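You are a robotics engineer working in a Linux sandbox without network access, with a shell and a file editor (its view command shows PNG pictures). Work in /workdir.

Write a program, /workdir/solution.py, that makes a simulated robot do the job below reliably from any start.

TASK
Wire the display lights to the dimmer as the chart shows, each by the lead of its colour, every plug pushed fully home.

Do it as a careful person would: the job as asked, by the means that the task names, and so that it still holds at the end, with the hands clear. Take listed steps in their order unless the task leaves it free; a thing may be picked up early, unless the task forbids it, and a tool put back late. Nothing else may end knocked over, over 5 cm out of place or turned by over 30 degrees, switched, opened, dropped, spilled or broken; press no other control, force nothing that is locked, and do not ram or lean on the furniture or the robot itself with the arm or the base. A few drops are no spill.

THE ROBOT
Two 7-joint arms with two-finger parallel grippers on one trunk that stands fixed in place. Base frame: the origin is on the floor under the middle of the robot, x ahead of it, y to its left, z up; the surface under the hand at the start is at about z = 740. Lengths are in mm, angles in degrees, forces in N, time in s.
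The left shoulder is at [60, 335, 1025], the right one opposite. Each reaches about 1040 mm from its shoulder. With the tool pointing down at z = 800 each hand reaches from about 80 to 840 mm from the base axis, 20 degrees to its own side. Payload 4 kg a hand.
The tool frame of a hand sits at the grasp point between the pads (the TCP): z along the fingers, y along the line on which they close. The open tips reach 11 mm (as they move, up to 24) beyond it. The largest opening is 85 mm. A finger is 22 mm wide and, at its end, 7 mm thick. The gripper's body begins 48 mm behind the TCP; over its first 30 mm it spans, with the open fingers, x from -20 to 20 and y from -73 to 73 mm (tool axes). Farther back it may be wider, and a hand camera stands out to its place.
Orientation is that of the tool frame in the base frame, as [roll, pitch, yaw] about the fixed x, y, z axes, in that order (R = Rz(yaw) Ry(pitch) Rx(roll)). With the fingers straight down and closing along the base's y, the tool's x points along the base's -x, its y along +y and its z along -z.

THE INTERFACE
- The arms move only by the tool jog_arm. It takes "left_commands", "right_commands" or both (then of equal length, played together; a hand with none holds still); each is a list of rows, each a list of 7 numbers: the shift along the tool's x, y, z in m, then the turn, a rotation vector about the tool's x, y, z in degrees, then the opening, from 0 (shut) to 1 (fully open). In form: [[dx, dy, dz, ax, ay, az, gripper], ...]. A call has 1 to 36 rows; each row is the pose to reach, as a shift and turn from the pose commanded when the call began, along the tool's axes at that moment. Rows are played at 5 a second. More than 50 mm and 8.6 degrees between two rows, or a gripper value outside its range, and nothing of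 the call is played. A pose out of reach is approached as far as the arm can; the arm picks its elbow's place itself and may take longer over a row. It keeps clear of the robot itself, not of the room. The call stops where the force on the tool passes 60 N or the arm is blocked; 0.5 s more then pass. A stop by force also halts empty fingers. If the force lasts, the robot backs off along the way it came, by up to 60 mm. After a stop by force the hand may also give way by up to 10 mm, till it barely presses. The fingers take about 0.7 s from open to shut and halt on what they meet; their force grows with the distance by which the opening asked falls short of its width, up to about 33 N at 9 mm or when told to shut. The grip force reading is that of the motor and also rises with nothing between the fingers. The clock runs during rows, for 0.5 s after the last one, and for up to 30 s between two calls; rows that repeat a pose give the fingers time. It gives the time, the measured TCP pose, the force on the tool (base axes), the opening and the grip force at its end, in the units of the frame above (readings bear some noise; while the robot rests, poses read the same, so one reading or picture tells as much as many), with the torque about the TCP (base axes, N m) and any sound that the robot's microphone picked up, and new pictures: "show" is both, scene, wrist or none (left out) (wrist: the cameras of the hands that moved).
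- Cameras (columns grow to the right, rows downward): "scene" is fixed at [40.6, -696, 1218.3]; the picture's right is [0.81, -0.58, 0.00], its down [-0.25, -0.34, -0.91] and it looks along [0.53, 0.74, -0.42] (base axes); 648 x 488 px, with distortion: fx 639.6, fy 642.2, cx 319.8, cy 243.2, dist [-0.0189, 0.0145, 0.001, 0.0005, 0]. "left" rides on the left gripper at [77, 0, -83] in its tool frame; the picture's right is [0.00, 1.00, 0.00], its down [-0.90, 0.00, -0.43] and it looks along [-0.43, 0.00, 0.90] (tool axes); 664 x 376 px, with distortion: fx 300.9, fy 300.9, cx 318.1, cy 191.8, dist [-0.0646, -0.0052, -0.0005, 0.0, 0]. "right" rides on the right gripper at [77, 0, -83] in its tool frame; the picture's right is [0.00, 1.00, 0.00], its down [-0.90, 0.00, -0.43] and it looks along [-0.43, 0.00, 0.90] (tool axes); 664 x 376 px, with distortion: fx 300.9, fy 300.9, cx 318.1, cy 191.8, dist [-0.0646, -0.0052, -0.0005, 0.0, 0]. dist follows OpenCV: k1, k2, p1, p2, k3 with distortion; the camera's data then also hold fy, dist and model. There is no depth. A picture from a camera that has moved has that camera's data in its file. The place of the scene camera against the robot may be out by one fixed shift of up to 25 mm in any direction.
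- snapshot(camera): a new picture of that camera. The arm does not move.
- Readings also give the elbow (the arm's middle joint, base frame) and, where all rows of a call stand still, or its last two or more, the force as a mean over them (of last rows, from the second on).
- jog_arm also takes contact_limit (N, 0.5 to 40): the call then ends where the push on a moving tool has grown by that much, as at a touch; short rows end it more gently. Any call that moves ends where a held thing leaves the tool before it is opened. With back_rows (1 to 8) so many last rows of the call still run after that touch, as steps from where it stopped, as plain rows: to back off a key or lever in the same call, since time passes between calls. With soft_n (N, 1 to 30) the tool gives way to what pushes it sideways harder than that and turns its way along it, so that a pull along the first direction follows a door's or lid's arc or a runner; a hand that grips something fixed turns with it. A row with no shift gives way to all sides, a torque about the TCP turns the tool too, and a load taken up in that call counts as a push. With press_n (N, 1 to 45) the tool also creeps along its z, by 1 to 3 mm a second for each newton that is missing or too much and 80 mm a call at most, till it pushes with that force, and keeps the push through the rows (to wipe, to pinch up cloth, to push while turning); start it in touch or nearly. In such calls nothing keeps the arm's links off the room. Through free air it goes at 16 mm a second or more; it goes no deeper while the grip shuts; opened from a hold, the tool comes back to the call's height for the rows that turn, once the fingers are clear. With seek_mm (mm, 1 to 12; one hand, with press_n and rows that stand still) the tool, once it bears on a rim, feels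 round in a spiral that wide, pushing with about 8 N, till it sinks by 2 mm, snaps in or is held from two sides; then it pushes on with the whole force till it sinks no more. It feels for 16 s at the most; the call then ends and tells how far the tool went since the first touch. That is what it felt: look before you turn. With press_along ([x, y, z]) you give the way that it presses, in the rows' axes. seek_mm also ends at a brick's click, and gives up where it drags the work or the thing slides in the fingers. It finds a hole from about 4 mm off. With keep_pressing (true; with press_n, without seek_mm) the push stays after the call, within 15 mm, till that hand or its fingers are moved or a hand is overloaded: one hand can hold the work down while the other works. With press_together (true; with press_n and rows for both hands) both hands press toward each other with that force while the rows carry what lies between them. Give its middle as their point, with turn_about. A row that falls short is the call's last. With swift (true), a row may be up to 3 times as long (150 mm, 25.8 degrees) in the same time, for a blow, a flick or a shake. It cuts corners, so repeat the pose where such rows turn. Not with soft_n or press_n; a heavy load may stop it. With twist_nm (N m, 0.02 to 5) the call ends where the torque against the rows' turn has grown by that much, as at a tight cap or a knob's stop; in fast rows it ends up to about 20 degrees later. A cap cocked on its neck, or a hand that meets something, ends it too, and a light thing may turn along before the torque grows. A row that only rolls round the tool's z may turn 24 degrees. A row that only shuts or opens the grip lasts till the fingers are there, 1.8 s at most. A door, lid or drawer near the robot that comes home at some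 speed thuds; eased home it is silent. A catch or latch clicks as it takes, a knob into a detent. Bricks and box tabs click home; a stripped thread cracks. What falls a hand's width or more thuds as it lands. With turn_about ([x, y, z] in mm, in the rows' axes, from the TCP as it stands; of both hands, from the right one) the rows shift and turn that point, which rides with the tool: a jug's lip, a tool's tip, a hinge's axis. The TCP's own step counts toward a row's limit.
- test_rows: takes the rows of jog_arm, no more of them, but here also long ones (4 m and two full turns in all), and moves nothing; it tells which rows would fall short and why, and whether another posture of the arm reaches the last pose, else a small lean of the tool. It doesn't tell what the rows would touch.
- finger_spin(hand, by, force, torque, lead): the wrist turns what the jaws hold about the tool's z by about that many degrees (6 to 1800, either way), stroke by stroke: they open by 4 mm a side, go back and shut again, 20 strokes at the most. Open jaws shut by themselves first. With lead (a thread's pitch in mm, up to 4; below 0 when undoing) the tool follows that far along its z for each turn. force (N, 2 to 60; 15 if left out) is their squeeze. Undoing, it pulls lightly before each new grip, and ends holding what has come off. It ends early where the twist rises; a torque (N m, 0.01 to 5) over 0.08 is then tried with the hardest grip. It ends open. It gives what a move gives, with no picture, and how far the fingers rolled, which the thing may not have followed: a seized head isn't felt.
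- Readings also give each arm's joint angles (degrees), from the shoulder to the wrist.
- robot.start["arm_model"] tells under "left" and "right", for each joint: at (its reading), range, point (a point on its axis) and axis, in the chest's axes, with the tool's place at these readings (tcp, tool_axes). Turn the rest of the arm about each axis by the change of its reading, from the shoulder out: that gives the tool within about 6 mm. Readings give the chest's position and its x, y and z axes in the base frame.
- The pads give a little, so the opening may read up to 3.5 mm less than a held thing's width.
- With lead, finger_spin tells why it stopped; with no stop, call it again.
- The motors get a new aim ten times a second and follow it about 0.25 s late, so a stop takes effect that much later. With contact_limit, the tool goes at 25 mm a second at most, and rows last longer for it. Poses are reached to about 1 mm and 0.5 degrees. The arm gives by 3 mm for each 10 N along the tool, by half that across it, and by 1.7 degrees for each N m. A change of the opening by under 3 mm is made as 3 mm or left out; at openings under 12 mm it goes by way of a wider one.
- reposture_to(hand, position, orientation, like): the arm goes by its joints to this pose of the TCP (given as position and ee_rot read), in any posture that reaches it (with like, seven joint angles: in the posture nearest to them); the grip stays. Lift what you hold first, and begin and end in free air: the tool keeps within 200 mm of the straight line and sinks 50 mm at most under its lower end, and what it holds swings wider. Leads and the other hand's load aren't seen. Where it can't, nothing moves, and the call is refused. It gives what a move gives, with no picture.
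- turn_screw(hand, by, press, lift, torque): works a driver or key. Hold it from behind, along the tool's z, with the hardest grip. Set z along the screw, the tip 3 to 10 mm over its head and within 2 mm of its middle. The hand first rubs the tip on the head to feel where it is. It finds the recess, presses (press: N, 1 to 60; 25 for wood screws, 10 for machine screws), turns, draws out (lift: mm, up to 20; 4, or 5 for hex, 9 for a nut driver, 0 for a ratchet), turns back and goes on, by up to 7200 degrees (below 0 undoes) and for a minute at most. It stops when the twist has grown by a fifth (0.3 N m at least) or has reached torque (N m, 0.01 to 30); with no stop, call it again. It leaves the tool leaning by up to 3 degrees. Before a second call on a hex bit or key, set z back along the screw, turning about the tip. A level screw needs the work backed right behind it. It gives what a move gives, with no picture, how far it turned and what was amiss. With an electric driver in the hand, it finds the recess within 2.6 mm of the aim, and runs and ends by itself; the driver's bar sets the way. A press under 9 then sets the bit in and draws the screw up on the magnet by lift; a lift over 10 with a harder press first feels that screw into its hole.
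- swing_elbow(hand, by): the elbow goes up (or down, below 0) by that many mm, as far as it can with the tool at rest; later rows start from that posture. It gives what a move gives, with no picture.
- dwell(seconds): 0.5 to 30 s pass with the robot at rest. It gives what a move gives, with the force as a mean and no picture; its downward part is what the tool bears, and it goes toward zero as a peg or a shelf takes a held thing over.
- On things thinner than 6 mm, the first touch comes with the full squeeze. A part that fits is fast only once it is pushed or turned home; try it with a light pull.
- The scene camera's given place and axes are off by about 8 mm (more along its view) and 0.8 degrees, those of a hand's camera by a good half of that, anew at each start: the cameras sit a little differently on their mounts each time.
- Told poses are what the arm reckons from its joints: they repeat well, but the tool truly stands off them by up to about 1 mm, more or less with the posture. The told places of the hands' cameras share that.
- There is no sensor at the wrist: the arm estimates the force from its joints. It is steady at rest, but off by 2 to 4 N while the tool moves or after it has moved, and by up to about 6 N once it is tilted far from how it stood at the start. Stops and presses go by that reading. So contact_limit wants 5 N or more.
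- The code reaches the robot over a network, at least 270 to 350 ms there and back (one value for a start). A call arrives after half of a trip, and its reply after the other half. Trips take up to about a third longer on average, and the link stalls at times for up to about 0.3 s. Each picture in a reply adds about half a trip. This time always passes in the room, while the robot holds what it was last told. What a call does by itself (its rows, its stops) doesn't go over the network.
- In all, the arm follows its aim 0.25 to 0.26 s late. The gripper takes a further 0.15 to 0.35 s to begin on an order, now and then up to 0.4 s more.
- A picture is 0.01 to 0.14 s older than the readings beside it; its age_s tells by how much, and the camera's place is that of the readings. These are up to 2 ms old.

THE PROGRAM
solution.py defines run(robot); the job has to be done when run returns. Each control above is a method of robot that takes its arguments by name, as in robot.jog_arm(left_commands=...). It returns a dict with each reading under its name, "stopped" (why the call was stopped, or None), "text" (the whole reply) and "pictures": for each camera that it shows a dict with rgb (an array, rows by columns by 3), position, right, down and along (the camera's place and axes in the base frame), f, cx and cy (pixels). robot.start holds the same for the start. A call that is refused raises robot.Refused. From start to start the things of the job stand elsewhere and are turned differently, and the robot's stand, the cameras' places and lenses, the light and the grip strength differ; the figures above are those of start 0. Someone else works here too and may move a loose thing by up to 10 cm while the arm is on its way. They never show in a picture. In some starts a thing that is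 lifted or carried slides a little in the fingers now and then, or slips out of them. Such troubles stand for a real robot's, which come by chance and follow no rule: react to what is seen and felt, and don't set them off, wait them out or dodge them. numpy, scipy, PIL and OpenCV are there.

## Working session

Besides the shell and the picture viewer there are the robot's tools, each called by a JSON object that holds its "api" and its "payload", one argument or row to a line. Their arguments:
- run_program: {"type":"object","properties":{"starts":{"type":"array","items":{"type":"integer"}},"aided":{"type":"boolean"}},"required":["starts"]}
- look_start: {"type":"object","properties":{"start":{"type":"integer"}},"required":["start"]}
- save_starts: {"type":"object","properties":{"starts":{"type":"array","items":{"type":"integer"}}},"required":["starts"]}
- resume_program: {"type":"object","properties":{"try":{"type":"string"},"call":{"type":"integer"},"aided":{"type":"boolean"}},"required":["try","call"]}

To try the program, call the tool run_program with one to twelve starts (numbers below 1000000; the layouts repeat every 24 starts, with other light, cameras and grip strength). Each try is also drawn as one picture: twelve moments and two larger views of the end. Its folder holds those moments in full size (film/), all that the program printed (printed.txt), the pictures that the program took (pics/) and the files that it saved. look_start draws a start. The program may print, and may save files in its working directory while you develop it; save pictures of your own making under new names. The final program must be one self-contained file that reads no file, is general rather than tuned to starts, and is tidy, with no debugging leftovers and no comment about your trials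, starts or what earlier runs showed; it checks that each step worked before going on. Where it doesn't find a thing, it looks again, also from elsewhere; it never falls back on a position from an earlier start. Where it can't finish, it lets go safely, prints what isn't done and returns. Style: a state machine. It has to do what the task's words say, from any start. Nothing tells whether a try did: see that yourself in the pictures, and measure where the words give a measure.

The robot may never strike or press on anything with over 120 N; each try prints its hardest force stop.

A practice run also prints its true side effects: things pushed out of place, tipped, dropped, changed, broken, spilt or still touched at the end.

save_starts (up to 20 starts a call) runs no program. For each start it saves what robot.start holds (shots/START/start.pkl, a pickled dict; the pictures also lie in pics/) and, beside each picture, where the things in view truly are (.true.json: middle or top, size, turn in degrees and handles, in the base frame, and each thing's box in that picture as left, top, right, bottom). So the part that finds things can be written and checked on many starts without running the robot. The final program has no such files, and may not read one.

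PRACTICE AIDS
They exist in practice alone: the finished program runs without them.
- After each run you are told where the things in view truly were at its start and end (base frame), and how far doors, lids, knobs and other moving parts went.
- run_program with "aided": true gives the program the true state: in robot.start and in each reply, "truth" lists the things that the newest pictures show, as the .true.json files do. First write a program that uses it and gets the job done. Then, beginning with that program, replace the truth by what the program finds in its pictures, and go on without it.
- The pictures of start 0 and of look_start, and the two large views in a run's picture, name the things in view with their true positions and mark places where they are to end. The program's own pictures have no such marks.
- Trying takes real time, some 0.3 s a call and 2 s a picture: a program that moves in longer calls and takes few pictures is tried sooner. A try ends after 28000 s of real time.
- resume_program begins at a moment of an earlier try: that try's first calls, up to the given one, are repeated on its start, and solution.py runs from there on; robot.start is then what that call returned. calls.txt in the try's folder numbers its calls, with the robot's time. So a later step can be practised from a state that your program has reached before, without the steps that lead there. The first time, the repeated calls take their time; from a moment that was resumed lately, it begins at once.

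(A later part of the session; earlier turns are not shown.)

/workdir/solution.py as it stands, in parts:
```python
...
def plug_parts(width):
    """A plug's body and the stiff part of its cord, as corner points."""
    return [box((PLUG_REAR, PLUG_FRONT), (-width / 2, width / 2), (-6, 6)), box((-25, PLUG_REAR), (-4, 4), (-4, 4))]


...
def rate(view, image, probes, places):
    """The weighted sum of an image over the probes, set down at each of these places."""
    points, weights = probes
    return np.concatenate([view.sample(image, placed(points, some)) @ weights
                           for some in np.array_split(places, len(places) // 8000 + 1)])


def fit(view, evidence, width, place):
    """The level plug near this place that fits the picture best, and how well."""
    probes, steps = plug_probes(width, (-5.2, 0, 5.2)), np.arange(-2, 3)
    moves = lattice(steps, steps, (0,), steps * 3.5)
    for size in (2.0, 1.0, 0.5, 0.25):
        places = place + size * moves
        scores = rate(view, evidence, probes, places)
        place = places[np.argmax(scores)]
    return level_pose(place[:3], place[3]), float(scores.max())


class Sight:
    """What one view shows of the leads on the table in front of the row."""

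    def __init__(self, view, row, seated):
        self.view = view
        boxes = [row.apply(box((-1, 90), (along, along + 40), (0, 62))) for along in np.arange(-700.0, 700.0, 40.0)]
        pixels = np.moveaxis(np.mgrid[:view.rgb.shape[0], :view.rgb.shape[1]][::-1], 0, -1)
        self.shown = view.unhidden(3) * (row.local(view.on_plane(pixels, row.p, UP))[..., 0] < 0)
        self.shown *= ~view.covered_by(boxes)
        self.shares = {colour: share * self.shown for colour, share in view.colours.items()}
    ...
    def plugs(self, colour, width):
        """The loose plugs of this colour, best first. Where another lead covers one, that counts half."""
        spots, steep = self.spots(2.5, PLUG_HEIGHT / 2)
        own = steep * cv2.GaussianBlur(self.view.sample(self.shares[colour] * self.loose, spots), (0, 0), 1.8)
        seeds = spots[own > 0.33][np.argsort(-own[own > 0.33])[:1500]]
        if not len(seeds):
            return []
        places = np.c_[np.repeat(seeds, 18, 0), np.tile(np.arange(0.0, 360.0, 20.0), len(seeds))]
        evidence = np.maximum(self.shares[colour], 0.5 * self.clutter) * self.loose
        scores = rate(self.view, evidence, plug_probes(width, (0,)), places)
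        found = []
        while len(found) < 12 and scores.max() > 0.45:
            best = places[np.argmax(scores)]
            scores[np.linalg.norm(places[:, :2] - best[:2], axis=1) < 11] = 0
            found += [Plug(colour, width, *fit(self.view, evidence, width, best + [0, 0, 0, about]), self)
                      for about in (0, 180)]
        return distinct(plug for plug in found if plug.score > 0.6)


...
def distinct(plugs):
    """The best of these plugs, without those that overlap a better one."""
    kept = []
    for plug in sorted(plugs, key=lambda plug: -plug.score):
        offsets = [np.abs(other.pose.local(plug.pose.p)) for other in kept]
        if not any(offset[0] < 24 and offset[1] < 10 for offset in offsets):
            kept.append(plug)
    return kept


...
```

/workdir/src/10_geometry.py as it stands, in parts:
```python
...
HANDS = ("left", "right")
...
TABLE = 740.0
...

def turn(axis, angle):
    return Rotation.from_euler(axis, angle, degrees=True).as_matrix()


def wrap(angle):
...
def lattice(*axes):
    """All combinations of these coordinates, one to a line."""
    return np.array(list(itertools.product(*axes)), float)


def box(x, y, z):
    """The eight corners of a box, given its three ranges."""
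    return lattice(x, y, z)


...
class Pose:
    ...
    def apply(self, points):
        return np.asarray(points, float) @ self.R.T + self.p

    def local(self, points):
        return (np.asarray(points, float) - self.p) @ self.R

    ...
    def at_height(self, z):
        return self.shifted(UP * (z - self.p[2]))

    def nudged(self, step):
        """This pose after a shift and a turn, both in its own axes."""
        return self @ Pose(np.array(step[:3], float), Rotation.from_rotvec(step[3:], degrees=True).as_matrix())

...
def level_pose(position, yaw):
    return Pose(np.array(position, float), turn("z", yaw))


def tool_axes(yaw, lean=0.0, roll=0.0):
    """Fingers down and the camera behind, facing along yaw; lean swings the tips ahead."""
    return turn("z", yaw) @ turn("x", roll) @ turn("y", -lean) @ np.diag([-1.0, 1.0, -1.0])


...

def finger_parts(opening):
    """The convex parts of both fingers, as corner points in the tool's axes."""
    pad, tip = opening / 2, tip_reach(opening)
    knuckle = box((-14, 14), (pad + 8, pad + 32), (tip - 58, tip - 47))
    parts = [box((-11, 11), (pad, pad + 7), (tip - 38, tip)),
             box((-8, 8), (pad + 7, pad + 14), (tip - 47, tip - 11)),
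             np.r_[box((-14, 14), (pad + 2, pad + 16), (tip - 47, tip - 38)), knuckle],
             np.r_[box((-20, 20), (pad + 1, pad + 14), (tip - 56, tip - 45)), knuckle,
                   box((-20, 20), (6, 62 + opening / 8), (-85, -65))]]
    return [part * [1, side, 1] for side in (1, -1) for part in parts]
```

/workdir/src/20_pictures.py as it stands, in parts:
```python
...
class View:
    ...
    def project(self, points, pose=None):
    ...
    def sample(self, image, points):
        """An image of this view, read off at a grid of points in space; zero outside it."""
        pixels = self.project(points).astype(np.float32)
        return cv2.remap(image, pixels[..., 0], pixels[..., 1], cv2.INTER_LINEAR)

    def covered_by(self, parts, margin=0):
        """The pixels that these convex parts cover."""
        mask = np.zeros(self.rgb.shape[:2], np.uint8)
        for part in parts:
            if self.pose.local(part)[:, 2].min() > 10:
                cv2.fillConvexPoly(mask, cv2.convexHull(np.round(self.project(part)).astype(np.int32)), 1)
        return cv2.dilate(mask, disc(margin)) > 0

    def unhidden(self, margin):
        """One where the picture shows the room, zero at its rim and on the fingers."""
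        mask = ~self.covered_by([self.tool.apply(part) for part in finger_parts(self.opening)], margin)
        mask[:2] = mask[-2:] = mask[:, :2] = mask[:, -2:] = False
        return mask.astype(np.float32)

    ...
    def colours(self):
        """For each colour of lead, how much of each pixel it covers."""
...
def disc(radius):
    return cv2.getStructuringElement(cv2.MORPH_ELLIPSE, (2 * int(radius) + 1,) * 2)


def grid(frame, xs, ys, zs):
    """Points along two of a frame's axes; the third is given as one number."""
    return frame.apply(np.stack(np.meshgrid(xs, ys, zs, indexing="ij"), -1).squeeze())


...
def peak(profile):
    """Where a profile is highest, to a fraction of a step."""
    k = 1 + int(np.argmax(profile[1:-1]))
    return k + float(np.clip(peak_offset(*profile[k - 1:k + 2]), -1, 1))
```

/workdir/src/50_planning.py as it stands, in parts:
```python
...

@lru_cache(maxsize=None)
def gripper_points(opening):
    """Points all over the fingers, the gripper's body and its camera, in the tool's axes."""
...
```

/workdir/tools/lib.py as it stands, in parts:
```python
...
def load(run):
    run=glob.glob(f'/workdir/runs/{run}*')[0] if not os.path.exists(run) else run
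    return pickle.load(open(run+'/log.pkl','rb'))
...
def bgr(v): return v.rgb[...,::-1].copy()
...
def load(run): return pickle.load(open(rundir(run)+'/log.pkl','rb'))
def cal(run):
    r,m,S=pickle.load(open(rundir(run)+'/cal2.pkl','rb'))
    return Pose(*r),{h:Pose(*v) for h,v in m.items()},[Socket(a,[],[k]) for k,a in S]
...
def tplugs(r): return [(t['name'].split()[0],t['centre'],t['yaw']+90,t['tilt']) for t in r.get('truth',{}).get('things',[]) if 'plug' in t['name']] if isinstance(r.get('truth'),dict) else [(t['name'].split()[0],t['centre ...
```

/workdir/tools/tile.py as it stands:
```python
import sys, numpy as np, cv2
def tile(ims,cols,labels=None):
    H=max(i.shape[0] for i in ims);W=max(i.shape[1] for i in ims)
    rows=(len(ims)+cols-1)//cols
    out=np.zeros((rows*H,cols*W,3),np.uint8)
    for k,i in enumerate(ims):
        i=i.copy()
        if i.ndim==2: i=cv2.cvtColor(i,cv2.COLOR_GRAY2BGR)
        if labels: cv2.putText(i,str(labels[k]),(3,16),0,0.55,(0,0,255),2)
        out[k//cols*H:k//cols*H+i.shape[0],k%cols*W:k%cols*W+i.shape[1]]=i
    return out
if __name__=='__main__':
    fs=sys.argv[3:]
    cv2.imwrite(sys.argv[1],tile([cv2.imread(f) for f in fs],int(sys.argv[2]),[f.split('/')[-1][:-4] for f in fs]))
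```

```bash
cd /workdir && mkdir -p old && cp -r src old/src_012 && python - <<'E'
import re
p='src/10_geometry.py'; s=open(p).read()
s=s.replace('''def turn(axis, angle):
    return Rotation.from_euler(axis, angle, degrees=True).as_matrix()
''','''def turn(axis, angle):
    cos, sin = np.cos(np.radians(angle)), np.sin(np.radians(angle))
    return np.roll([[1.0, 0.0, 0.0], [0.0, cos, -sin], [0.0, sin, cos]], "xyz".index(axis), (0, 1))
''')
s=s.replace('''def tool_axes(yaw, lean=0.0, roll=0.0):
    """Fingers down and the camera behind, facing along yaw; lean swings the tips ahead."""
    return turn("z", yaw) @ turn("x", roll) @ turn("y", -lean) @ np.diag([-1.0, 1.0, -1.0])
''','''def tool_axes(yaw, lean=0.0):
    """Fingers down and the camera behind, facing along yaw; lean swings the tips ahead."""
    return turn("z", yaw) @ turn("y", 180.0 - lean)
''')
s=s.replace('''def finger_parts(opening):''','''@lru_cache(maxsize=None)
def finger_parts(opening):''')
open(p,'w').write(s)
E
cat > src/40_plugs.py <<'E'
# ---------------------------------------------------------------------------
# Plugs and cords. A plug's frame sits in the middle of its body, with x
# toward its tip and z up.
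# ---------------------------------------------------------------------------

PLUG_WIDTH = {"round": 12.0, "flat": 16.0}
PLUG_HEIGHT = 12.0
PLUG_FRONT, PLUG_TIP, PLUG_REAR = 13.5, 23.0, -13.0
CORD_WIDTH = 4.5
CORD_START = 36.0                   # from a plug's middle to the nearest place where the fingers can take its cord
LEAD_LENGTH = 540.0                 # between the middles of its plugs


def plug_parts(width):
    """A plug's body and the stiff part of its cord, as corner points."""
    return [box((PLUG_REAR, PLUG_FRONT), (-width / 2, width / 2), (-6, 6)), box((-25, PLUG_REAR), (-4, 4), (-4, 4))]


def weighted(*groups):
    """Probes: points and their weights, from groups of points that share a weight among them."""
    return (np.concatenate([points for _, points in groups]),
            np.concatenate([np.full(len(points), weight / len(points)) for weight, points in groups]))


def plug_probes(width, heights):
    """Probes on and around a plug, at which its colour sums to about one on a true plug."""
    edge, rear, front = width / 2 - 0.8, PLUG_REAR + 0.8, PLUG_FRONT - 0.8
    return weighted((0.4, lattice(np.linspace(rear, front - 3, 7), (-edge, edge), heights)),
                    (0.1, lattice((rear,), (-edge, edge), heights)),
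                    (0.15, lattice((front,), np.linspace(-edge, edge, 4), heights[-1:])),
                    (0.15, lattice((-9, -3, 3, 9), (0,), heights[-1:])),
                    (0.2, lattice((-16, -19, -22, -26, -30), (0,), (-1,))),
                    (-0.4, lattice((-10, 0, 10), (-edge - 8, edge + 8), (0,))),
                    (-0.1, lattice((27, 30, 33), (0,), (-1,))),
                    (-0.1, lattice((-22,), (-8, 8), (0,))))


def cord_probes(rear, front):
    """The same for a straight piece of cord."""
    along = np.linspace(rear, front, 7)
    return weighted((1.1, lattice(along, (-1.3, 0, 1.3), (0,))), (-0.3, lattice(along, (-5.5, 5.5), (0,))))


def placed(points, places):
    """Points of a frame, set down at each of these places (x, y, z, yaw)."""
    cos, sin = np.cos(np.radians(places[:, 3:])), np.sin(np.radians(places[:, 3:]))
    x, y, z = points.T
    return places[:, None, :3] + np.stack([cos * x - sin * y, sin * x + cos * y, z + 0 * cos], -1)


def places_around(pose, steps):
    """Places (x, y, z, yaw) at these steps (ahead, left, up, turn) from a level pose."""
    return np.c_[pose.apply(steps[:, :3]), pose.yaw + steps[:, 3]]


def pose_at(place):
    return level_pose(place[:3], place[3])


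def rate(view, image, probes, places):
    """The weighted sum of an image over the probes, set down at each of these places."""
    points, weights = probes
    return np.concatenate([view.sample(image, placed(points, some)) @ weights
                           for some in np.array_split(places, len(places) // 8000 + 1)])


def fit(view, evidence, width, place):
    """The level plug near this place that fits the picture best, and how well."""
    probes, steps = plug_probes(width, (-5.2, 0, 5.2)), np.arange(-2, 3)
    moves = lattice(steps, steps, (0,), steps * 3.5)
    for size in (2.0, 1.0, 0.5, 0.25):
        places = place + size * moves
        scores = rate(view, evidence, probes, places)
        place = places[np.argmax(scores)]
    return pose_at(place), float(scores.max())


class Sight:
    """What one view shows of the leads on the table in front of the row."""

    def __init__(self, view, row, seated):
        self.view = view
        boxes = [row.apply(box((-1, 90), (along, along + 40), (0, 62))) for along in np.arange(-700.0, 700.0, 40.0)]
        shown = view.unhidden(3) * (row.local(view.table_points)[..., 0] < 0) * ~view.covered_by(boxes)
        self.shares = {colour: share * shown for colour, share in view.colours.items()}
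        self.clutter = np.max([*self.shares.values()], 0)
        self.loose = ~view.covered_by([pose.apply(part) for pose in seated for part in plug_parts(16)], 3)

    def plugs(self, colour, width):
        """The loose plugs of this colour, best first. Where another lead covers one, that counts half."""
        view = self.view
        reach = 1.2 * (view.pose.p[2] - TABLE)
        steps = np.arange(-reach, reach, 2.5)
        spots = grid(level_pose([*view.pose.p[:2], TABLE + PLUG_HEIGHT / 2], 0.0), steps, steps, 0.0)
        own = cv2.GaussianBlur(view.sample(self.shares[colour] * self.loose, spots), (0, 0), 1.8)
        own *= np.hypot(steps[:, None], steps) < reach
        seeds = spots[own > 0.33][np.argsort(-own[own > 0.33])[:1500]]
        if not len(seeds):
            return []
        places = np.c_[np.repeat(seeds, 18, 0), np.tile(np.arange(0.0, 360.0, 20.0), len(seeds))]
        evidence = np.maximum(self.shares[colour], 0.5 * self.clutter) * self.loose
        scores = rate(view, evidence, plug_probes(width, (0,)), places)
        found = []
        while len(found) < 12 and scores.max() > 0.45:
            best = places[np.argmax(scores)]
            scores[np.linalg.norm(places[:, :2] - best[:2], axis=1) < 11] = 0
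            found += [Piece(colour, width, *fit(view, evidence, width, best + [0, 0, 0, about]), self)
                      for about in (0, 180)]
        return distinct(plug for plug in found if plug.score > 0.6)

    def cord_near(self, piece):
        """The pieces of cord that this view shows at and near one that another view showed."""
        found = []
        for along in (0.0, -10.0, 10.0, -20.0, 20.0):
            steps = lattice((along,), np.arange(-16.0, 16.1, 0.5), (0,), np.arange(-40.0, 41.0, 4.0))
            places = places_around(piece.pose, steps)
            scores = rate(self.view, self.shares[piece.colour], cord_probes(-11, 11), places)
            best = np.argmax(scores - np.abs(steps[:, 1]) / 80)
            if scores[best] > 0.7 and piece.arc - along >= CORD_START:
                found.append(replace(piece, pose=pose_at(places[best]), sight=self, arc=piece.arc - along))
        return found


@dataclass(eq=False)
class Piece:
    """A plug, or a piece of cord with its x toward the plug that is to be fetched by it."""
    colour: str
    width: float
    pose: Pose
    score: float
    sight: Sight
    arc: float = 0.0                # along the cord to that plug

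    XS, YS = np.arange(-40.0, 41.0), np.arange(-28.0, 29.0)

    @property
    def is_plug(self):
        return self.arc == 0

    @cached_property
    def strays(self):
        """Two maps over XS and YS: of all that lies on, under or beside this piece, and of its bulky parts."""
        view, shares = self.sight.view, dict(self.sight.shares)
        own = [box((-60, -25 if self.is_plug else 60), (-5, 5), (-5 if self.is_plug else 0, 0))]
        if self.is_plug:
            own += plug_parts(self.width)
            tip = box((PLUG_FRONT, PLUG_TIP + 1), (-self.width / 2, self.width / 2), (-6, 3))
            shares["black"] = shares["black"] * ~view.covered_by([self.pose.apply(tip)], 1)
        shares[self.colour] = shares[self.colour] * ~view.covered_by(map(self.pose.apply, own), 2)
        taken = view.sample(np.max([*shares.values()], 0), grid(self.pose, self.XS, self.YS, 0.0)) > 0.55
        return [cv2.morphologyEx(taken.astype(np.uint8), cv2.MORPH_OPEN, shape) for shape in (disc(1), disc(4))]

    def stray_area(self, middle, half_length, half_width, bulky=False):
        return int(self.strays[bulky][np.abs(self.XS - middle) <= half_length][:, np.abs(self.YS) <= half_width].sum())


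def distinct(plugs):
    """The best of these plugs, without those that overlap a better one."""
    kept = []
    for plug in sorted(plugs, key=lambda plug: -plug.score):
        offsets = [np.abs(other.pose.local(plug.pose.p)) for other in kept]
        if not any(offset[0] < 24 and offset[1] < 10 for offset in offsets):
            kept.append(plug)
    return kept


def follow_cord(sights, colour, plug_pose, length):
    """The visible pieces of the cord that leaves a plug; it is followed under other leads too."""
    steps, probes = lattice((0,), np.arange(-3.0, 3.1, 0.75), (0,), np.arange(-48.0, 49.0, 6.0)), cord_probes(0, 15)
    pose, pieces, hidden = plug_pose.nudged([-24, 0, 0, 0, 0, 180]), [], 0
    for arc in np.arange(30.0, length, 6.0):
        sag = min(arc / 120, 1.0) * (plug_pose.p[2] - TABLE - CORD_WIDTH / 2)
        places = places_around(pose.at_height(plug_pose.p[2] - sag), steps)
        own = np.array([rate(sight.view, sight.shares[colour], probes, places) for sight in sights])
        any_lead = np.max([rate(sight.view, sight.clutter, probes, places) for sight in sights], 0)
        best = np.argmax(own.max(0) + 0.3 * any_lead - np.abs(steps[:, 1]) / 25 - np.abs(steps[:, 3]) / 160)
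        pose = pose_at(places[best]).nudged([6, 0, 0, 0, 0, 0])
        score = float(own[:, best].max())
        hidden = 0 if score > 0.35 else hidden + 1
        if hidden > 5:
            break
        if score > 0.7 and arc >= CORD_START:
            clearest = sights[np.argmax(own[:, best])]
            lying = pose.nudged([0, 0, 0, 0, 0, 180]).at_height(TABLE + CORD_WIDTH / 2)
            pieces.append(Piece(colour, CORD_WIDTH, lying, score, clearest, float(arc)))
    return pieces


def far_end(sights, colour, seat):
    """The pieces of cord by which the other end of a lead that is home at one end can be fetched."""
    return [replace(piece, pose=piece.pose.nudged([0, 0, 0, 0, 0, 180]), arc=LEAD_LENGTH - piece.arc)
            for piece in follow_cord(sights, colour, seat, LEAD_LENGTH - CORD_START) if piece.arc > 200]


def standing_out(view, colour, width, seat):
    """How far a plug of this colour stands out of its socket, judged by its rear edge; None if it isn't there."""
    offsets = np.arange(-18.0, 18.1, 0.25)
    across = np.linspace(-1, 1, 13) * (width / 2 - 0.7)
    strip = view.sample(view.colours[colour], grid(seat, PLUG_REAR + offsets, across, -PLUG_HEIGHT / 2))
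    profile = strip[:, np.abs(across) > 3.3].mean(1)
    rise = ndimage.gaussian_filter1d(profile, 4.0, order=1)
    edge = offsets[0] + 0.25 * peak(rise * (offsets < 6))
    return -float(edge) if profile[(offsets > edge + 2) & (offsets < edge + 14)].mean() > 0.45 else None


E
cat > tools/t_cord.py <<'E'
from lib import *
import time
W={'red':12,'black':12,'blue':16,'yellow':16}
COL={'red':(255,0,255),'blue':(255,255,0),'yellow':(0,160,0),'black':(0,255,255)}
def draw(im,v,p,col):
    if p.is_plug:
        q=v.project(p.pose.apply([[23,0,0],[14,p.width/2,6],[-13,p.width/2,6],[-13,-p.width/2,6],[14,-p.width/2,6]]))
        cv2.polylines(im,[np.round(q*16).astype(np.int32)],True,col,1,cv2.LINE_AA,4)
    else:
        cv2.circle(im,tuple(np.round(v.project(p.pose.p)*16).astype(int).tolist()),20,col,-1,cv2.LINE_AA,4)
def seats(r,row,S):
    out=[]
    for n,c,y,t in tplugs(r):
        l=row.local(c)
        if l[2]>24 and l[0]>-20: out.append((n,row@level_pose([-14,min(S,key=lambda s:abs(s.along-l[1])).along,30],0)))
    return out
if __name__=='__main__':
  ims=[]
  for arg in sys.argv[1:]:
    run,ks=arg.split(':'); L=load(run); row,m,S=cal(run)
    for k in eval(ks+','):
        st=seats(L[k],row,S); t=time.time()
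        ss=[Sight(view(L[k],h,m),row,[p for _,p in st]) for h in HANDS]; ps=[]; out=[]
        for c in W:
            mine=[p for n,p in st if n==c]
            found=distinct(p for s in ss for p in s.plugs(c,W[c]))[:2-len(mine)]
            ps+=found
            e=(mine+[p.pose for p in found])[:1]
            for pose in e:
                q=follow_cord(ss,c,pose,620); ps+=q; out.append((c,len(mine),q[-1].arc if q else None))
        print(run,k,round(time.time()-t,1),out)
        for s in ss:
            im=bgr(s.view)
            for p in ps: draw(im,s.view,p,COL[p.colour])
            ims.append(im[:300])
  cv2.imwrite('view/a.png',tile(ims,2))
E
python - <<'E'
exec(open('/workdir/src/10_geometry.py').read())
for a in 'xyz': print(np.allclose(turn(a,33),Rotation.from_euler(a,33,degrees=True).as_matrix()))
print(np.allclose(tool_axes(20,10),turn("z",20)@turn("y",-10)@np.diag([-1.,1,-1])))
E
grep -n "plugs \[" runs/012_start21/notes.txt | cut -d: -f2 | cut -d' ' -f1 | tr '\n' ' '; cd tools; cd ..; PYTHONPATH=tools python tools/t_cord.py 012_start0:19,76,136 012_start21:197
```

```text
True
True
True
True
19 33 47 61 75 90 102 130 144 156 168 182 183 184 185 189 193 197 201 205 209 213 217 222 226 230 236 240 244 250 256 262 266 270 278 286 291 297 302 308 314 322 330 335 341 345 350 354 359 364 370 374 378 383 387 392 396 401 406 411 Traceback (most recent call last):
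  File "/workdir/tools/t_cord.py", line 1, in <module>
    from lib import *
  File "/workdir/tools/lib.py", line 3, in <module>
    from tile import tile
  File "/workdir/tools/tile.py", line 1, in <module>
    import sys, numpy as np, cv2
ModuleNotFoundError: No module named 'cv2'
```

View /workdir/view/a.png

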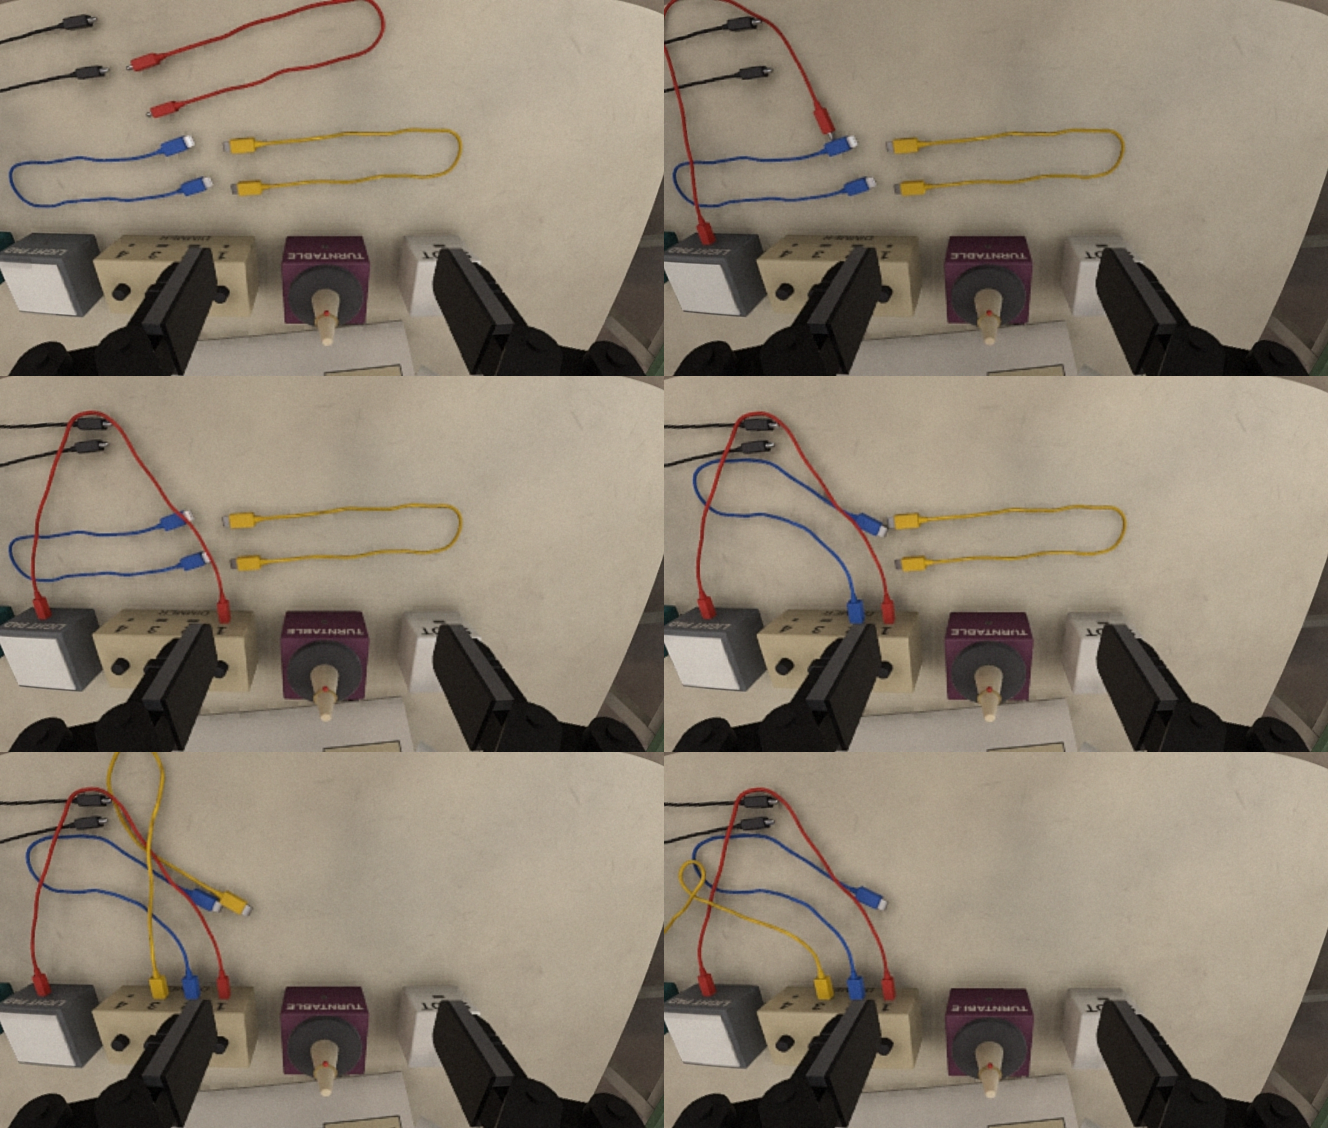

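```bash
cd /workdir && python tools/t_cord.py 012_start0:19,76,136 012_start21:197
```

```text
Traceback (most recent call last):
  File "/workdir/tools/t_cord.py", line 1, in <module>
    from lib import *
  File "/workdir/tools/lib.py", line 4, in <module>
    exec(''.join(open(f).read() for f in sorted(glob.glob('/workdir/src/*.py'))))
    ~~~~^^^^^^^^^^^^^^^^^^^^^^^^^^^^^^^^^^^^^^^^^^^^^^^^^^^^^^^^^^^^^^^^^^^^^^^^^
  File "<string>", line 740, in <module>
  File "<string>", line 742, in Grasp
NameError: name 'Plug' is not defined
```

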